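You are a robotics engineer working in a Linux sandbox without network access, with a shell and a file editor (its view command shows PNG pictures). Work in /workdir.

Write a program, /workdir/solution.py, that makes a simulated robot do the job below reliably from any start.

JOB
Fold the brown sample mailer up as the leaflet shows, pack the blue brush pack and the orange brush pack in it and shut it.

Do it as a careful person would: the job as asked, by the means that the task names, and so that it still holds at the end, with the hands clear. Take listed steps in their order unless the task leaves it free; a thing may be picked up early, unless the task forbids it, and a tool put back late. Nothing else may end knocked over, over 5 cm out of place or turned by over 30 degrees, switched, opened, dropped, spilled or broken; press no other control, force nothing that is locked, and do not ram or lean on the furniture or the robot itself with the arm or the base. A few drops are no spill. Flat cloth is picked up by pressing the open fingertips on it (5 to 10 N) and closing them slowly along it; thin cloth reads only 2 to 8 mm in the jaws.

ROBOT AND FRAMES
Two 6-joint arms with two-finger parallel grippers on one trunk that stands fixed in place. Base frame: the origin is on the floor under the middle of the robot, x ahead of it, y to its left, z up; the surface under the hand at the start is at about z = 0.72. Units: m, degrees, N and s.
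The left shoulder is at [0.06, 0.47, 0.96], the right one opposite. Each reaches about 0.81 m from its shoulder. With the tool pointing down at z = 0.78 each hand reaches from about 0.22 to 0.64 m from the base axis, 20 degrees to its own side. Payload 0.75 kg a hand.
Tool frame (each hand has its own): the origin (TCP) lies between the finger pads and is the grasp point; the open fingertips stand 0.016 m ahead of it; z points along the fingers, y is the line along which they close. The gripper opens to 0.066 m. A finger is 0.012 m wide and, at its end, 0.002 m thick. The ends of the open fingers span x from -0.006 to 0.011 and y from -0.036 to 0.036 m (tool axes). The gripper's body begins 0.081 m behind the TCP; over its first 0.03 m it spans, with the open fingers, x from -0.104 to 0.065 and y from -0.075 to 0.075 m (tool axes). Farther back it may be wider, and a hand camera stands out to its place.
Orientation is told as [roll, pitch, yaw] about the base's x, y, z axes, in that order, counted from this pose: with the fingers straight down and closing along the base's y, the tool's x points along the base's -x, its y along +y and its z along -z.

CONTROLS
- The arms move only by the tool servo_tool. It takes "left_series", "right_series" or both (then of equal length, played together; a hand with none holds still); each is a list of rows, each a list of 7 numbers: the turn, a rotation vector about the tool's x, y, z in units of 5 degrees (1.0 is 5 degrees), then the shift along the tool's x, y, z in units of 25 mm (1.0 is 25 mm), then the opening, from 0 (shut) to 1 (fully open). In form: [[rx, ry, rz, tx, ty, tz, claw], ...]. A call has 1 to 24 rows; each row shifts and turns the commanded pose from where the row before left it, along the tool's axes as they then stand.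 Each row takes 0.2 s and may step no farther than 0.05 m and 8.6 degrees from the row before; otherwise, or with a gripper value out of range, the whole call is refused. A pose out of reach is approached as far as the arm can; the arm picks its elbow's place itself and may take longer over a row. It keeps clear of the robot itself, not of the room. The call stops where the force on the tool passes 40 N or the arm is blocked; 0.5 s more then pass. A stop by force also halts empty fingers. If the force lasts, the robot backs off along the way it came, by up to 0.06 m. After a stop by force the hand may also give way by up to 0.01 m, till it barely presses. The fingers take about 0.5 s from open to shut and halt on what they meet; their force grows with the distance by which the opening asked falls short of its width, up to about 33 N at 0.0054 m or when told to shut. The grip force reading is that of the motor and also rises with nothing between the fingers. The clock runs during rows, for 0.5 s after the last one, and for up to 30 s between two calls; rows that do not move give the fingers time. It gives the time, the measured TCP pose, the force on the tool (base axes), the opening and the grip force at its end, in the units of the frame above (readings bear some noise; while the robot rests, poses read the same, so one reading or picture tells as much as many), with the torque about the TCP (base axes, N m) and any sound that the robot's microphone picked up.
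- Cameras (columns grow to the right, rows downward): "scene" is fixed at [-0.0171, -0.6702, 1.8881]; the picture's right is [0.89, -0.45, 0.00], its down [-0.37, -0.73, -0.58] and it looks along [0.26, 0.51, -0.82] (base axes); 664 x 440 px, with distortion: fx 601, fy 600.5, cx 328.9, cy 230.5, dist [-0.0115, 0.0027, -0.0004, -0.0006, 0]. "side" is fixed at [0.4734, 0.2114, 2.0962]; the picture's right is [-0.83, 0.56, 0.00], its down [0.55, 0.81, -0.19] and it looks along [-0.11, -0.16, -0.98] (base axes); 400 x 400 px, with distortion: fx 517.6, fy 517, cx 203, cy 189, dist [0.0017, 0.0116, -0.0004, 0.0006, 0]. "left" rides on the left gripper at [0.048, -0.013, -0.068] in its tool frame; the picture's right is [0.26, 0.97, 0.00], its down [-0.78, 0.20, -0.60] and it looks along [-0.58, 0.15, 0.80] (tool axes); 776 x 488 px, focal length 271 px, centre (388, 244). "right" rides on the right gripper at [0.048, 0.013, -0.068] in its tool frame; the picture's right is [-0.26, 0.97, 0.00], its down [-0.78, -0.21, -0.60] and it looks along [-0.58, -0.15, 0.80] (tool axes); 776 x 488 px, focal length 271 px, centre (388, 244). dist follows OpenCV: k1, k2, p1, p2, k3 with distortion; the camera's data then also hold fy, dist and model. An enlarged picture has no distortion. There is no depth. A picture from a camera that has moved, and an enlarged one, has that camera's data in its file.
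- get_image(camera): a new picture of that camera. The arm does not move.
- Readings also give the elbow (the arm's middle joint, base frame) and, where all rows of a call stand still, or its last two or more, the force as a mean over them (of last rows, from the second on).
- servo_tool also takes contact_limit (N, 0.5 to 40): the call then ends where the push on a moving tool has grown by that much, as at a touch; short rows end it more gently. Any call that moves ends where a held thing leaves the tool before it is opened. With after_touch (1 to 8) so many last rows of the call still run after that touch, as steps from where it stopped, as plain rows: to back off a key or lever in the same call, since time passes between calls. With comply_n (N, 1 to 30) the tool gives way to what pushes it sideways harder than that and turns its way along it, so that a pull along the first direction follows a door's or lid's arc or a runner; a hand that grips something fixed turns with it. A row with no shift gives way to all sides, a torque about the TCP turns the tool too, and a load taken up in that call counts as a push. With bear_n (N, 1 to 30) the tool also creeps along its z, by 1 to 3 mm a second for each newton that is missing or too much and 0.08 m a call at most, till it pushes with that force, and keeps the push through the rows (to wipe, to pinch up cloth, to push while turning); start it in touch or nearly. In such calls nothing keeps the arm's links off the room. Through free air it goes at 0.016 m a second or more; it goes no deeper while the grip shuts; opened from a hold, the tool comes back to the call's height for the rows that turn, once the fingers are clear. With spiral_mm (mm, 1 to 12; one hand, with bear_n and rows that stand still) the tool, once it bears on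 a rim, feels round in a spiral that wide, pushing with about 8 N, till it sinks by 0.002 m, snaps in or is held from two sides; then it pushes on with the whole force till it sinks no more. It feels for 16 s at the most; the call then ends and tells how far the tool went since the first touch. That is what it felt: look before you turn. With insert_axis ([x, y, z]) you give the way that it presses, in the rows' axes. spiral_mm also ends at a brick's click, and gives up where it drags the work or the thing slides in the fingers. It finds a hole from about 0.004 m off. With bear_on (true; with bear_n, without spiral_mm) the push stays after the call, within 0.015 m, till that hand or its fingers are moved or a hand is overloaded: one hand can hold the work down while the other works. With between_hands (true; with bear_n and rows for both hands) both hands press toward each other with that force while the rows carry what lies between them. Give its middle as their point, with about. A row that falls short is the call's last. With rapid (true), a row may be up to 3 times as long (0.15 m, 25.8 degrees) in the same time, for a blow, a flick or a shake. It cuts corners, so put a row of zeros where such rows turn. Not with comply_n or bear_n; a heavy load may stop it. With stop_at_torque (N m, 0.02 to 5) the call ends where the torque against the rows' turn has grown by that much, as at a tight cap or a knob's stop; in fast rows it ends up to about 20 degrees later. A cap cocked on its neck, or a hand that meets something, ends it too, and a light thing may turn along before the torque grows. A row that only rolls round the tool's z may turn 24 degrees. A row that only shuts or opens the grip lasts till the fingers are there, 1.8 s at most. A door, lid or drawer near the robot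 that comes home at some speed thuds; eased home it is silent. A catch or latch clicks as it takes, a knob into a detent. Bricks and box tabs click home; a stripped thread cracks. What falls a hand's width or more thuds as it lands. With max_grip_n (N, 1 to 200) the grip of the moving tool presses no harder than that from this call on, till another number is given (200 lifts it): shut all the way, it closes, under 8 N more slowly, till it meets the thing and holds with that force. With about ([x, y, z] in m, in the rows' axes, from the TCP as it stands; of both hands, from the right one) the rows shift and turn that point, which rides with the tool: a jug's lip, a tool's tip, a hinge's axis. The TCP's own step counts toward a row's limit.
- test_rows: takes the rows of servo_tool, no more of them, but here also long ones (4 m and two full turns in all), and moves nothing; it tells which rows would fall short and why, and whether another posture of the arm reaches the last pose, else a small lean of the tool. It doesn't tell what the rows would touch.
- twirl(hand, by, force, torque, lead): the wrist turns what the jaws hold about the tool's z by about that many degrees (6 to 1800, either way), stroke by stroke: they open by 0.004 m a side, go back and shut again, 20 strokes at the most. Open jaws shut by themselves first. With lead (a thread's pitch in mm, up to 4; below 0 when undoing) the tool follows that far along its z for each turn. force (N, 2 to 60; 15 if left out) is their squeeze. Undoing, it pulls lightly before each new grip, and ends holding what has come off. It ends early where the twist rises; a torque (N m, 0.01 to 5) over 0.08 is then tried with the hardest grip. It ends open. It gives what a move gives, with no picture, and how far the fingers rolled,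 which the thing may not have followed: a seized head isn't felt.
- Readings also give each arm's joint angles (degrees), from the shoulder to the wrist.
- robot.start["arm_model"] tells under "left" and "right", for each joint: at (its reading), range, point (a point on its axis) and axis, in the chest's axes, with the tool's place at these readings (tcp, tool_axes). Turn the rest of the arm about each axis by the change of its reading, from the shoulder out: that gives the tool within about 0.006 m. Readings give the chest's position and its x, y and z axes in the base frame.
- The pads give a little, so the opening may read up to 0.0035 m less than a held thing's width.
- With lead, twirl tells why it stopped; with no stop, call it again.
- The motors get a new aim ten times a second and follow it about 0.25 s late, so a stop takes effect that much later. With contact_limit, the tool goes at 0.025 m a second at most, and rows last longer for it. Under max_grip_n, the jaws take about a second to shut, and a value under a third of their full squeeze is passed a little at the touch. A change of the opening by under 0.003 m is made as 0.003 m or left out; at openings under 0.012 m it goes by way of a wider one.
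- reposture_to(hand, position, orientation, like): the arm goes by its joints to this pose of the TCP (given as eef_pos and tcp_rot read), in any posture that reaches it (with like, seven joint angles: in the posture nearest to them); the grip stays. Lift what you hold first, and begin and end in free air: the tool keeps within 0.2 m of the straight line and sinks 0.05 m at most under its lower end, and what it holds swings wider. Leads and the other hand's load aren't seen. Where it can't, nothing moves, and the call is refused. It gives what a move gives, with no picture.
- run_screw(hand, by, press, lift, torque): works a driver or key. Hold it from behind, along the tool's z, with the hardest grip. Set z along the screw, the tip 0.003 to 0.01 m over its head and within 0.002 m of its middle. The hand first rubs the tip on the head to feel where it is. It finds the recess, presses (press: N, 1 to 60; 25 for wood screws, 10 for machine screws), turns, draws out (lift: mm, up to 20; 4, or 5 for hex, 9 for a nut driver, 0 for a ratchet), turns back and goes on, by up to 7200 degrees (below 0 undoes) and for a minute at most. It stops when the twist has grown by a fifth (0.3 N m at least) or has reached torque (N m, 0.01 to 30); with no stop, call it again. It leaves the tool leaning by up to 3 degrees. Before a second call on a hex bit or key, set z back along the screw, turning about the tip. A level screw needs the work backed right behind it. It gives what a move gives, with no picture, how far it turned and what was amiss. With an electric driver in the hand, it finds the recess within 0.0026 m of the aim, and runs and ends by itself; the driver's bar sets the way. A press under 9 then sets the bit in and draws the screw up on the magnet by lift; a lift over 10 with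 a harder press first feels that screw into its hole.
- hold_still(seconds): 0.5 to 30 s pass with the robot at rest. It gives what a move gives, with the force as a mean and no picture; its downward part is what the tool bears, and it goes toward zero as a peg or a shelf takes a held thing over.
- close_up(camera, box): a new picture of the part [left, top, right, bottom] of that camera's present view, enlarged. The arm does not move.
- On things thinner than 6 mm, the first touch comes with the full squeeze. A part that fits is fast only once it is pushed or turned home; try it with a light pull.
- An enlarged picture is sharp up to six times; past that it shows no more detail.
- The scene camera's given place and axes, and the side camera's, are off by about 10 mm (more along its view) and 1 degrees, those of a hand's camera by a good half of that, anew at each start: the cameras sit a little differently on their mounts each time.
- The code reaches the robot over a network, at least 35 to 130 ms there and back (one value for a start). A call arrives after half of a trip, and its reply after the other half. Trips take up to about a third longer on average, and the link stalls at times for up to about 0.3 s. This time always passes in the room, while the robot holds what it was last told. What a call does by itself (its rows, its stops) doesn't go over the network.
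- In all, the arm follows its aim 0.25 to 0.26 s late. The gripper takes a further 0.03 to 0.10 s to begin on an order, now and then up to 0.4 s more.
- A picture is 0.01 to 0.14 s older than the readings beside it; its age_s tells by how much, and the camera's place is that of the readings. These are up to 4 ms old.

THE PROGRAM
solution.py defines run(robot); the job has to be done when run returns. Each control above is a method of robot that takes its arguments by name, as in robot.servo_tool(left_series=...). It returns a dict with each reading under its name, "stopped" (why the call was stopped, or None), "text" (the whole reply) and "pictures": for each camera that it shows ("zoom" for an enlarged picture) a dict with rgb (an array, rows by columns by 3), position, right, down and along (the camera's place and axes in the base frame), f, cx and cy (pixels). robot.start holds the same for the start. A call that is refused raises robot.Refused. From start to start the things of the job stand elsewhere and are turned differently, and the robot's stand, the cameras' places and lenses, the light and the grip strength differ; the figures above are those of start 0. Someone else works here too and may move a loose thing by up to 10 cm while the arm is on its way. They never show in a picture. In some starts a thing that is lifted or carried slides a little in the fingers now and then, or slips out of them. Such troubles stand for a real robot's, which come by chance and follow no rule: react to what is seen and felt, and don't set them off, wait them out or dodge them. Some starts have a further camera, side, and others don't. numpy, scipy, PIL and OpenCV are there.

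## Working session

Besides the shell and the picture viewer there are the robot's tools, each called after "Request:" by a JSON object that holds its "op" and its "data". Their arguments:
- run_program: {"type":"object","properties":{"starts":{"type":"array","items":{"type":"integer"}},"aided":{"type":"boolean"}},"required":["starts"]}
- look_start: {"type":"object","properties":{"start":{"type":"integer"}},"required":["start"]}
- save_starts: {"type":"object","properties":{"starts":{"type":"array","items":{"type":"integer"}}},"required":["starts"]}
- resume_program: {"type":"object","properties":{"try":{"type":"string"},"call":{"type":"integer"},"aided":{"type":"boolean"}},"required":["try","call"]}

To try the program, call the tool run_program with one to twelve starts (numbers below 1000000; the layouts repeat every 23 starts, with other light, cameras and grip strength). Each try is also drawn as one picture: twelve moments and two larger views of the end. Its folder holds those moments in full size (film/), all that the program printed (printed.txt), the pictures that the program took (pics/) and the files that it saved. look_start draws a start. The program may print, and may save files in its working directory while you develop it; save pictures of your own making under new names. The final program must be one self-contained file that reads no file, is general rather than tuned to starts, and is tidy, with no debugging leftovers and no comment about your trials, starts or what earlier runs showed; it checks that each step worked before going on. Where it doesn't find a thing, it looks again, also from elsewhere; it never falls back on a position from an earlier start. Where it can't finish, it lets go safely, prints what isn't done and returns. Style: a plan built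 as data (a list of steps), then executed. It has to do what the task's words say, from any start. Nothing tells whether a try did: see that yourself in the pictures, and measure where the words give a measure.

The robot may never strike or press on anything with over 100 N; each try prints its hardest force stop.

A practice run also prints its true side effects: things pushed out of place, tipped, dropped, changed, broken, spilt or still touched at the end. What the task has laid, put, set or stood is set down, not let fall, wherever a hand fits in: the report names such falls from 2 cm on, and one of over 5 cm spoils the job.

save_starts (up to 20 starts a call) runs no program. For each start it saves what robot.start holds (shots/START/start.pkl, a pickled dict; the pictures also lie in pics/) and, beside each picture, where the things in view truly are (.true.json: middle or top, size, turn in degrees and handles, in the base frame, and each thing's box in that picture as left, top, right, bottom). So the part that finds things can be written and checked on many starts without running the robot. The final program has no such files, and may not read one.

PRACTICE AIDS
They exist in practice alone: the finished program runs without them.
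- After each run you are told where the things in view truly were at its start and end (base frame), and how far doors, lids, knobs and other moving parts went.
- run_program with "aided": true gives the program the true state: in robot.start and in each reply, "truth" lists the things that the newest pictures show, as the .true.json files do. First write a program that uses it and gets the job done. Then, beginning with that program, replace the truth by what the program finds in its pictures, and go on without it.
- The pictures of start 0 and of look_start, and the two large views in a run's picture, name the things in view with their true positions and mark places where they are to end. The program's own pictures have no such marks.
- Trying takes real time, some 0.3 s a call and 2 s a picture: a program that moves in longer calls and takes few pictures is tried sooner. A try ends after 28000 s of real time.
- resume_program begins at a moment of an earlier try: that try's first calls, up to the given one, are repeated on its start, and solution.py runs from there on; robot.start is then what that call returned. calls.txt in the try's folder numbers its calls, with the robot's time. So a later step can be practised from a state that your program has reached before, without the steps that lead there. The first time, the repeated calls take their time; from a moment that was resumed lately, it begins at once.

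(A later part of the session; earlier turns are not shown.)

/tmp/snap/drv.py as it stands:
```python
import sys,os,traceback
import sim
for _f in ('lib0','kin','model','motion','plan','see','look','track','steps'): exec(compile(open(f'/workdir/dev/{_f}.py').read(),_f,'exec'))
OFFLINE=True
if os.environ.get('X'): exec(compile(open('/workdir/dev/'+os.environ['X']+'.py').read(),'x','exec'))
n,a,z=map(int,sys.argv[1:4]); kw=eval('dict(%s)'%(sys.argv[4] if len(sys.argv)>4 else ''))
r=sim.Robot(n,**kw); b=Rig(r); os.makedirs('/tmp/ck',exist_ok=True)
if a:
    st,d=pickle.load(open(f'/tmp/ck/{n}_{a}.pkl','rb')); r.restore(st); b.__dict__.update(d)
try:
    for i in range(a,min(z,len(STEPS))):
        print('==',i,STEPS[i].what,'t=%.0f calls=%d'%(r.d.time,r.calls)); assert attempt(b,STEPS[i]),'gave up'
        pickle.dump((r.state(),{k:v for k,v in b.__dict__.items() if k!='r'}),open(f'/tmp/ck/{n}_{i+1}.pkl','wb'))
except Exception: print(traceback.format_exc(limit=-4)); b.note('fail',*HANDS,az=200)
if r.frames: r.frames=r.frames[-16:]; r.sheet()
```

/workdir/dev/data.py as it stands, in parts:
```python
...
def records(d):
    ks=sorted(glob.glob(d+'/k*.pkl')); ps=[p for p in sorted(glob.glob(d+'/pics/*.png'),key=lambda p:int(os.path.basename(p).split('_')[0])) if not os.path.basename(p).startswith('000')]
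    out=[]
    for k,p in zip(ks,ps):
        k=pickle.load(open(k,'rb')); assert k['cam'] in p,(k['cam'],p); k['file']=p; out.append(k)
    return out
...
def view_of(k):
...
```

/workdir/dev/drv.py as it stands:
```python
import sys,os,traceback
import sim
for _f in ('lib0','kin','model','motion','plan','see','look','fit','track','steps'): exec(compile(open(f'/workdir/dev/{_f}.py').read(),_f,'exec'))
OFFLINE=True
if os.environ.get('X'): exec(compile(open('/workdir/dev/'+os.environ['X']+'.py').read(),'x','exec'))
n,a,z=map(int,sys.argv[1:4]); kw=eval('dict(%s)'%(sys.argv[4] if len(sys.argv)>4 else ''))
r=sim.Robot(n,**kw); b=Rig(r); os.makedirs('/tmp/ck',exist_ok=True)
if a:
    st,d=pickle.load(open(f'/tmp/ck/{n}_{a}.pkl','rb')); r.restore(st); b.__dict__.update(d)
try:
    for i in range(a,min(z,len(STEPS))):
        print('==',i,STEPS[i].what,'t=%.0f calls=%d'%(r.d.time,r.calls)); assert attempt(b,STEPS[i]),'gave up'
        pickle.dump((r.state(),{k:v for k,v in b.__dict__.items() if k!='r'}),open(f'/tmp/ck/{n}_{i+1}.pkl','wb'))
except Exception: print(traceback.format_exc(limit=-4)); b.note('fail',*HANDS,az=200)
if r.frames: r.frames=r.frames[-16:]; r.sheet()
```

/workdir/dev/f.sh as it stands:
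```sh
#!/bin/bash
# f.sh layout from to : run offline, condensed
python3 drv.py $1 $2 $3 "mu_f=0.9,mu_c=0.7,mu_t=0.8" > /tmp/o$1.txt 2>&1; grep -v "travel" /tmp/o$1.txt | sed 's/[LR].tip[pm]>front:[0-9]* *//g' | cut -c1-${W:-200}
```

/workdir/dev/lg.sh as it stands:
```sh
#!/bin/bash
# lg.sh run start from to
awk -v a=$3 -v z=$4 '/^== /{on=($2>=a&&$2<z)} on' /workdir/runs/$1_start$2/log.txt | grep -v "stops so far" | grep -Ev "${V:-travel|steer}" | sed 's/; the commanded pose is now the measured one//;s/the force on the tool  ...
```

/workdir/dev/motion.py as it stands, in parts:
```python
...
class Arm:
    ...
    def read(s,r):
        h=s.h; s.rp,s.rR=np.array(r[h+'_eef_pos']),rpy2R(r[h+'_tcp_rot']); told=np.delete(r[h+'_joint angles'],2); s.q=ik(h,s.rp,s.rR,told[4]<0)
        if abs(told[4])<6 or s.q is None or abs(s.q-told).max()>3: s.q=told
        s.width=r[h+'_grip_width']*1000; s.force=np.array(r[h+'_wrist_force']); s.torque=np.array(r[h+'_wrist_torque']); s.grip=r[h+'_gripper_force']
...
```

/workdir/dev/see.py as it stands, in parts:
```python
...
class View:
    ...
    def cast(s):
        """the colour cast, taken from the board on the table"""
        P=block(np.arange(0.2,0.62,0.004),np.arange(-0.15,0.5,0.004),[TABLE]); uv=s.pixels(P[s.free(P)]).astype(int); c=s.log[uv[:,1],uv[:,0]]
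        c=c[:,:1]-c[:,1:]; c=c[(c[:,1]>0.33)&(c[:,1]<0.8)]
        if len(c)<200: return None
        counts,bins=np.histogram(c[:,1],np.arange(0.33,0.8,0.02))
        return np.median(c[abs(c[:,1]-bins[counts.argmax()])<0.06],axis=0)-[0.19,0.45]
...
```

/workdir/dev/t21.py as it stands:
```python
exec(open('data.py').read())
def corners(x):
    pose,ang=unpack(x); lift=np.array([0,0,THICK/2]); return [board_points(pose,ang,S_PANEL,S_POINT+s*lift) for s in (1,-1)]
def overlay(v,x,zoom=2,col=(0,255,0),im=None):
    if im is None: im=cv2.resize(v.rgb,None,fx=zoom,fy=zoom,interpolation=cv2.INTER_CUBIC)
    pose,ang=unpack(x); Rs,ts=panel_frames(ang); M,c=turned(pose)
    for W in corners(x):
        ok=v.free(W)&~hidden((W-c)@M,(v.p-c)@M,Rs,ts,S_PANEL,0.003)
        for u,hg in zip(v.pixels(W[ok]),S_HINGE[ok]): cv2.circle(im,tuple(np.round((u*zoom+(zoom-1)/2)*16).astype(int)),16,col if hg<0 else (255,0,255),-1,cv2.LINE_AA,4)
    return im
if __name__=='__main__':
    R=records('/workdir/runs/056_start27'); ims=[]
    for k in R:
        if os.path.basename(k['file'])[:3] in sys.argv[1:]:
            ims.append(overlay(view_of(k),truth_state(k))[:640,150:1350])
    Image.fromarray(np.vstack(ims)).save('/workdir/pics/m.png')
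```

View /workdir/pics/m.png

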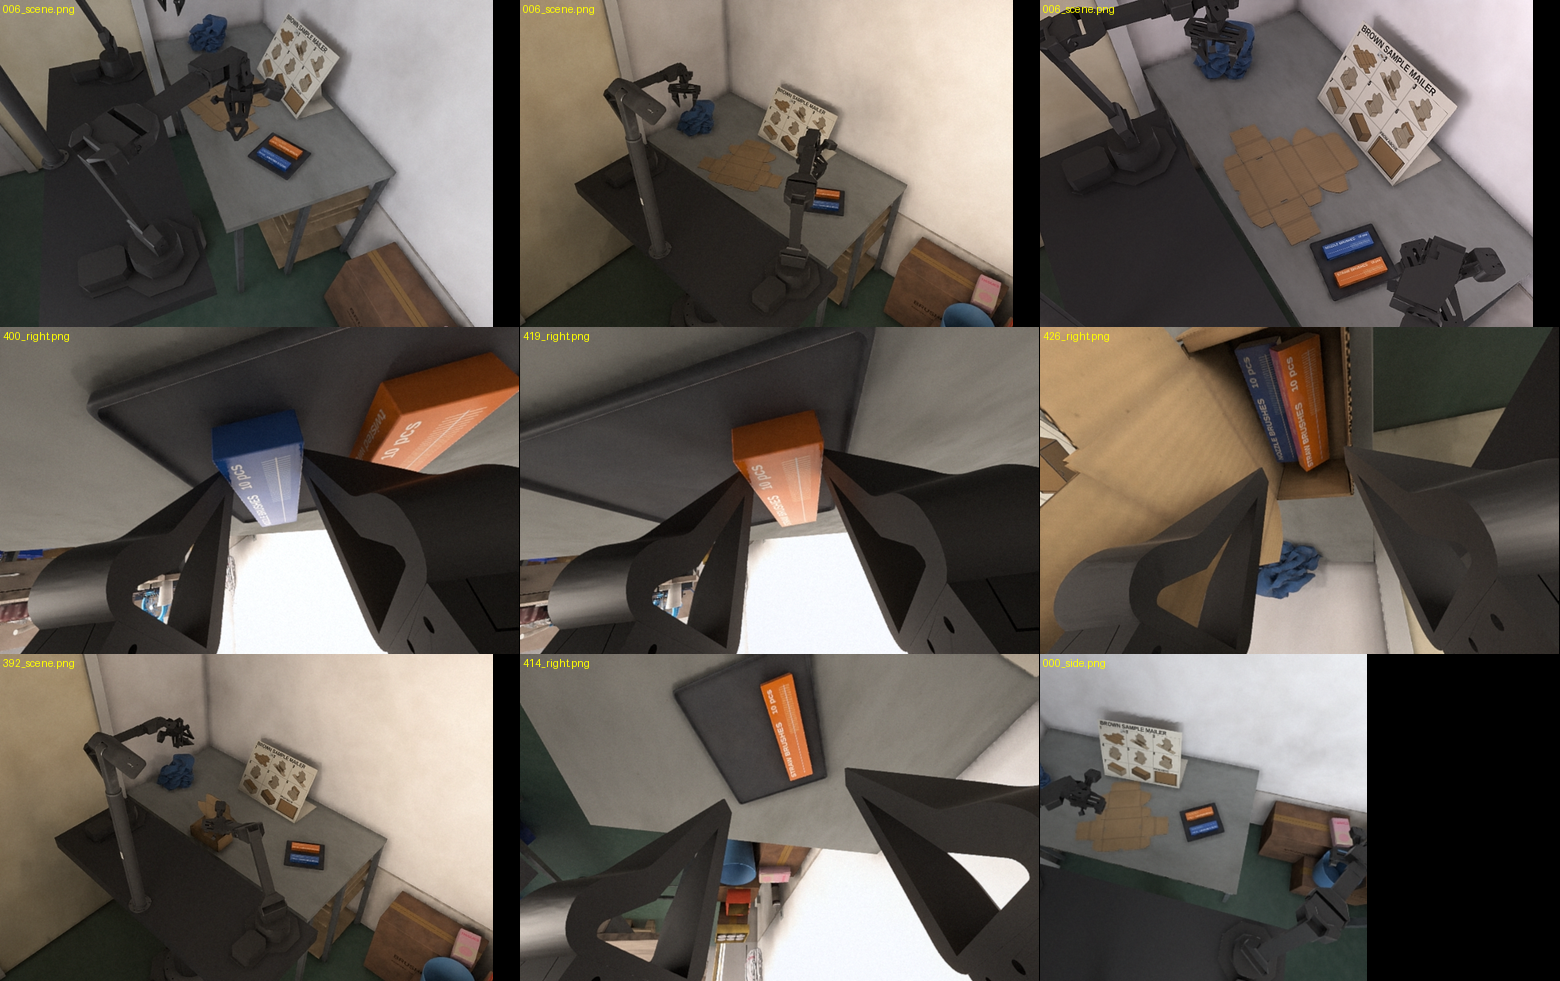

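```bash
cd /workdir/dev && cat > t23.py <<'E'
exec(open('data.py').read())
ims=[]
for d in [d for d in sorted(glob.glob('/workdir/runs/056_*')) if d[-2:] in('23','25','31','45')]:
    ks=[k for k in records(d) if k['tag'] in(16,17) and k['cam']=='right' and 'pack' in k['wanted'][0]]
    for k in (ks[0],ks[1],ks[2],ks[-1]):
        v=view_of(k); cast=v.arms['right'].cast; green=v.log[...,0]-v.log[...,1]-cast[0]; im=(v.rgb*0.8).astype(np.uint8)
        im[(v.warm<-0.22)&(green<-0.05)]=(0,255,255); im[(green-0.3*v.warm>0.17)&(v.warm>0.45)]=(255,0,255); im[v.blind>0]//=3
        ims.append(cv2.resize(im,None,fx=.5,fy=.5,interpolation=cv2.INTER_AREA))
Image.fromarray(np.vstack([np.hstack(ims[i:i+4]) for i in range(0,len(ims),4)])).save('/workdir/pics/m.png')
E
python3 t23.py
```

```text
(no output)
```

View /workdir/pics/m.png

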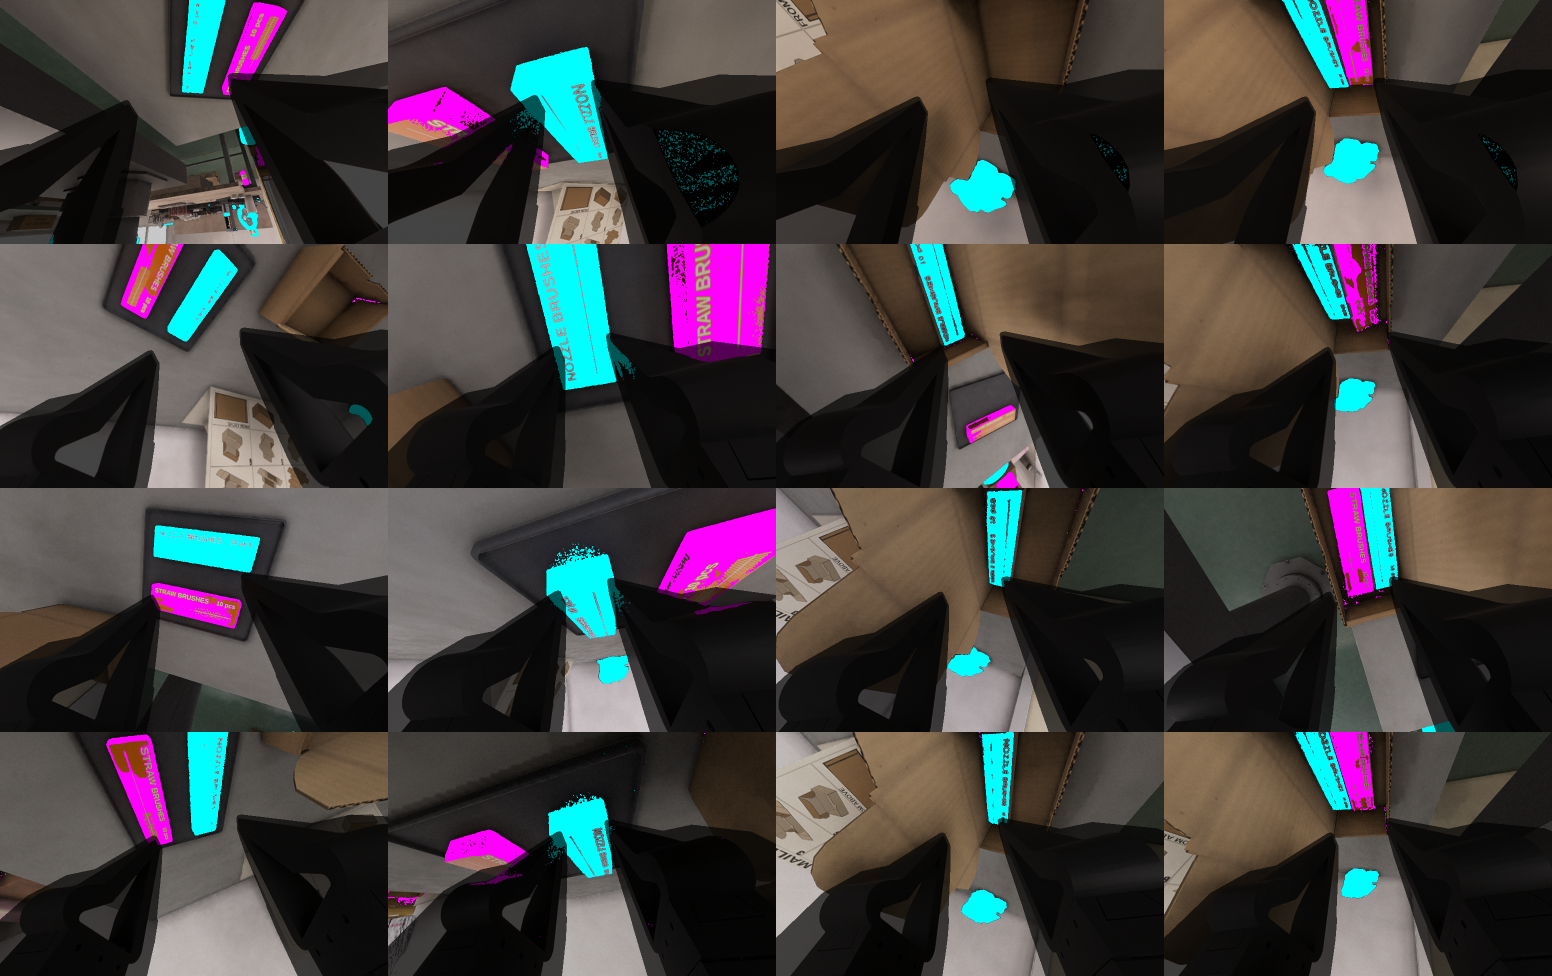

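```bash
cd /workdir/dev && for s in 29 23 25 31 34 45; do echo "-- $s"; ./lg.sh 056 $s 4 5 | tail -n +3; done; ./lg.sh 056 31 1 2; ./lg.sh 056 25 6 7
```

```text
-- 29
roll l[25 79 50] F[1 0 6] w2 back=120 bearL=4 topL=1 outerR=0 |m [0 0] 0 t0 
open l[ 3 85 38] F[1 1 1] w50 back=115 lid=0 |m [-4 -1] 1 t0 
push l[-1 85 23] F[3 0 5] w50 back=130 bearL=1 |m [-6 -1] 2 t0 
pressed l[-5 86 19] F[ 7 -2 13] w50 back=138 bearL=-5 bearR=-5 |m [-6 -1] 2 t0 
off l[40 85 50] F[-3  0  2] w55 back=80 bearL=3 bearR=-1 |m [-11  -1] 3 t0 
-- 23
roll l[27 80 53] F[-3  4 13] w2 back=119 lid=2 bearL=3 innerR=0 |m [3 0] -1 t0 
open l[ 4 86 40] F[ 1 -1  1] w50 lid=1 |m [0 0] -1 t0 
push l[ 0 86 24] F[2 2 7] w50 back=135 bearL=-1 |m [0 0] -1 t0 
pressed l[-4 86 18] F[ 4  0 13] w50 back=144 bearL=-23 bearR=-22 |m [0 0] -1 t0 
off l[41 85 51] F[-2  0  2] w55 back=85 bearL=-2 bearR=-9 |m [-1  0] 0 t0 
-- 25
roll l[26 82 51] F[-4  4 11] w2 back=119 bearL=2 |m [1 0] -0 t0 
open l[ 4 87 38] F[2 0 2] w50 bearL=3 |m [0 0] -0 t0 
push l[-1 87 24] F[2 0 5] w50 back=135 lid=1 bearL=-0 |m [0 0] -0 t0 
pressed l[-4 87 19] F[ 5  2 13] w51 back=143 bearL=-16 bearR=-14 |m [-1  0] -0 t0 
off l[41 84 51] F[-3  0  1] w54 back=84 bearL=-2 bearR=-3 |m [-3  0] 1 t0 
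-- 31
roll l[27 81 48] F[1 0 4] w2 back=118 bearL=2 outerR=-1 |m [-1  0] -0 t0 
open l[ 3 86 38] F[ 1 -1  2] w50 bearL=4 outerL=-1 outerR=0 |m [-3 -1] 1 t0 
push l[-1 86 23] F[1 1 5] w50 back=134 lid=1 bearL=-0 |m [-3 -1] 1 t0 
pressed l[-5 87 18] F[6 0 9] w51 back=143 bearL=-15 bearR=-13 |m [-3 -1] 1 t0 
off l[40 85 53] F[-3  0  1] w55 back=84 bearL=-2 bearR=-2 |m [-5 -1] 1 t0 
-- 34
roll l[24 78 50] F[ 1 -5  5] w2 back=120 bearL=4 |m [1 0] 0 t0 
open l[ 1 84 39] F[0 0 1] w50  |m [-2  0] 1 t0 
push l[-3 85 25] F[2 0 6] w51 back=135 lid=1 bearL=-0 |m [-2  0] 1 t0 
pressed l[-8 86 20] F[ 6  1 10] w51 back=142 bearL=-12 bearR=-11 |m [-3  0] 1 t0 
off l[38 84 52] F[-3 -1  2] w55 back=84 bearL=-2 bearR=-2 |m [-4  0] 1 t0 
-- 45
roll l[26 81 50] F[0 0 6] w2 back=118 bearL=3 |m [-1  0] -1 t0 
open l[ 4 85 39] F[1 0 0] w51 back=117 bearL=4 |m [-2  0] -1 t0 
push l[-2 85 25] F[ 3 -2  5] w51 back=134 lid=1 bearL=0 |m [-2  0] 0 t0 
pressed l[-6 85 19] F[ 4  2 10] w52 back=143 bearL=-14 bearR=-13 |m [-3 -1] 0 t0 
off l[40 84 53] F[-2  0  1] w55 back=84 bearL=-2 bearR=-3 |m [-4  0] 0 t0 
== 1 fold the front wall up 56.7 36 real 100
pressed l[-79  -1   1] F[ 2 -4 23] w60  |m [0 0] -0 t0 
bite l[-78   0   1] F[ 3 -3 20] w55  |m [-1 -1] -0 t0 
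rolled l[-69   0  22] F[-4  1 16] w50 front=51 |m [-1  0] -0 t0 
let go l[-51   0  58] F[-1  0 -2] w66 front=25 |m [ 2 -1] -0 t0 
pressed l[-82 -42   2] F[ 1 -3 12] w66  |m [0 0] -0 t0 
crimp l[-80 -41   2] F[-3  4 10] w56  |m [-2  1] -0 t0 
  ! stopped in row 4 (left hand):  40 N 
   Short stopped in row 4 (left hand):  40 N  [('front_wall', 722), ('crimp', 704), ('move', 245), ('send', 229)]
stopped l[-78 -43   4] F[-1  0  6] w49 r[ -96 -544  452] F[1 2 1] w66 front=31 |m [0 0] -0 t0 
pressed l[-82 -42   2] F[ 1 -3 14] w66 front=26 |m [0 0] -0 t0 
crimp l[-81 -41   2] F[-3  2  9] w57  |m [-2  0] -0 t0 
crimp l[-78 -42   3] F[-6  1 12] w52 front=28 |m [1 0] -0 t0 
  ! stopped in row 2 (left hand):  40 N 
   Short stopped in row 2 (left hand):  40 N  [('front_wall', 722), ('crimp', 704), ('move', 245), ('send', 229)]
stopped l[-76 -42   4] F[0 1 0] w51 r[-126 -559  401] F[-2  0 -1] w66 front=30 |m [2 0] -0 t0 
pressed l[-84 -43   2] F[ 1 -3 12] w66 front=26 |m [0 0] -0 t0 
crimp l[-81 -42   2] F[-4  3  8] w56 front=25 |m [-2  1] -0 t0 
crimp l[-77 -42   3] F[-6  3 12] w52 front=27 |m [ 2 -1] -0 t0 
crimp l[-75 -43   5] F[-6  3 15] w46 front=32 |m [ 3 -1] -0 t0 
crimp l[-71 -43   6] F[-7  4 16] w40 front=42 |m [ 4 -1] -0 t0 
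crimp l[-67 -43   7] F[-6  5 17] w33 front=51 |m [ 3 -1] -0 t0 
crimp l[-62 -44   5] F[-3  2 13] w25 front=62 |m [ 3 -1] -0 t0 
  ! stopped in row 3 (left hand): the held thing left the tool
crimp l[-58 -41   2] F[-2  1  8] w16 front=72 |m [0 0] -0 t0 
  ! stopped in row 3 (left hand): the held thing left the tool
crimp l[-56 -40   2] F[-5  4 10] w7 front=81 |m [-3  1] -0 t0 
crimp l[-53 -41   2] F[-7  4 12] w2 front=89 |m [-3  0] -0 t0 
pinched l[-53 -41   2] F[-6  4 11] w2  |m [-2  0] -0 t0 
carried to [0.365 0.19  0.   ] l[-49 -42   3] F[-2  3  1] w2 front=88 |m [-1  1] 1 t1 
over l[-40 -42   7] F[-7  3 10] w10 front=126 |m [3 0] 0 t0 
off l[-51 -41   2] F[ 4 -4  2] w40 front=72 |m [9 1] 0 t0 
== 6 turn the right back ear in 314.6 167 real 664
start r[  80 -158   47] F[-1 -2  2] w0  |m [0 0] -0 t0 
  ! stopped in row 20 (right hand):  41 N 
   Short stopped in row 20 (right hand):  41 N  [('ear', 803), ('move', 245), ('send', 229)]
stopped l[-55  77  43] F[-1  2  0] w2 r[  54 -109   26] F[2 2 3] w0 front=90 lid=-0 wingL=-1 bearR=16 topR=1 |m [-1 22] 2 t0 
front gripped l[-61  56  45] F[3 1 7] w3 front=78 bearR=4 |m [1 0] -0 t0 
start r[  79 -160   50] F[ 0 -3  2] w0 front=88 back=79 |m [ 0 -1] -0 t0 
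ear in r[ 40 -54  28] F[ 0 -4  2] w0 back=69 bearR=157 |m [ 0 -1] -0 t0 
ear done r[  14 -140  110] F[-1  5 -2] w0 bearR=92 |m [ 0 -1] -0 t0 
```

```bash
cd /workdir/dev && S="520 567" python3 t22.py 056_start27 056_start25; W=250 ./f.sh 6 4 5
```

```text
27 520 s21 2 pose [-2.   2.   0.2] lid 91-5.5(0.7) tuck 88+5.3(1.1) | tilt 0.4/0 hit 0.94/391 0.9s
25 567 s21 2 pose [-1.5  1.9 -0.3] lid 92-4.3(1.0) tuck 88+0.8(1.0) wingR 89+5.9(2.8) | tilt 0.2/0 hit 0.83/507 0.9s
== 4 crease the back wall t=156 calls=81
wall gripped l[87 81 41] F[0 0 0] w3 bearL=0 |m [0 0] 0 t0 R.tipp>innerR:6 R.tipm>innerR:11 L.rail>table:37 L.tipp>back:9 L.tipp>wingL:6 L.tipm>wingL:5 L.tipp>bearL:4 L.tipm>bearL:6 L.tipm>back:8
roll l[25 81 48] F[0 0 2] w3 back=120 |m [0 0] 0 t0 L.tipp>back:12 L.tipm>back:10 L.tipp>wingL:4 L.tipm>wingL:3 L.tipp>bearL:7 L.tipm>bearL:10 R.tipp>innerR:7 R.tipm>innerR:11
open l[ 2 85 37] F[1 0 2] w50 back=122 lid=1 bearL=3 |m [0 0] 0 t0 L.tipp>back:10 L.tipm>back:7 L.tipm>wingL:0 L.tipp>bearL:4 L.tipm>bearL:6 R.tipp>innerR:7 R.tipm>innerR:11
push l[-5 85 23] F[1 0 4] w50 front=76 back=141 lid=3 bearL=-0 |m [0 0] 0 t0 L.tipp>back:4 R.tipp>innerR:7 R.tipm>innerR:11 L.finm>fearL:0
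pressed l[-6 85 21] F[ 6 -1 10] w51 front=73 back=143 fearL=-1 bearR=-2 |m [0 0] 0 t0 L.tipp>back:11 R.tipp>innerR:7 R.tipm>innerR:12 L.finm>fearL:1
off l[41 84 52] F[0 0 0] w55 front=71 back=83 lid=0 bearL=8 |m [-1  0] 0 t0 L.tipp>back:12 R.tipp>innerR:7 R.tipm>innerR:12 L.finm>fearL:0
```

View /workdir/runs/056_start27/pics/520_left.png

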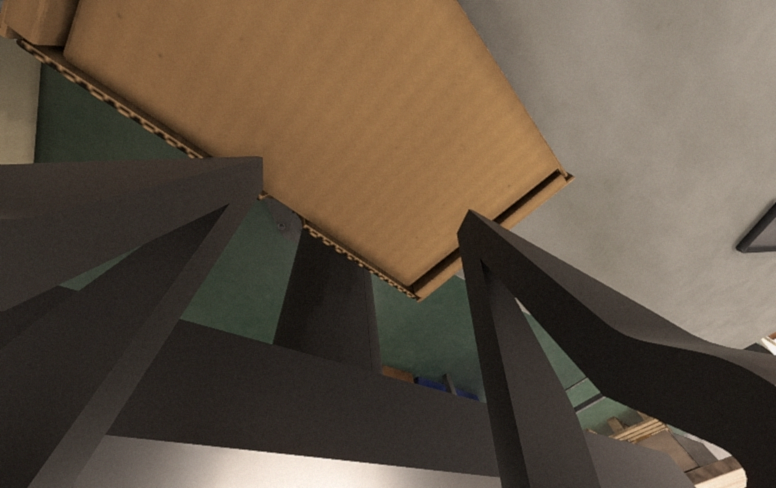

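```bash
cd /workdir/dev && S="520 567" python3 t22.py 056_start27 056_start25 >/dev/null
```

```text
(no output)
```

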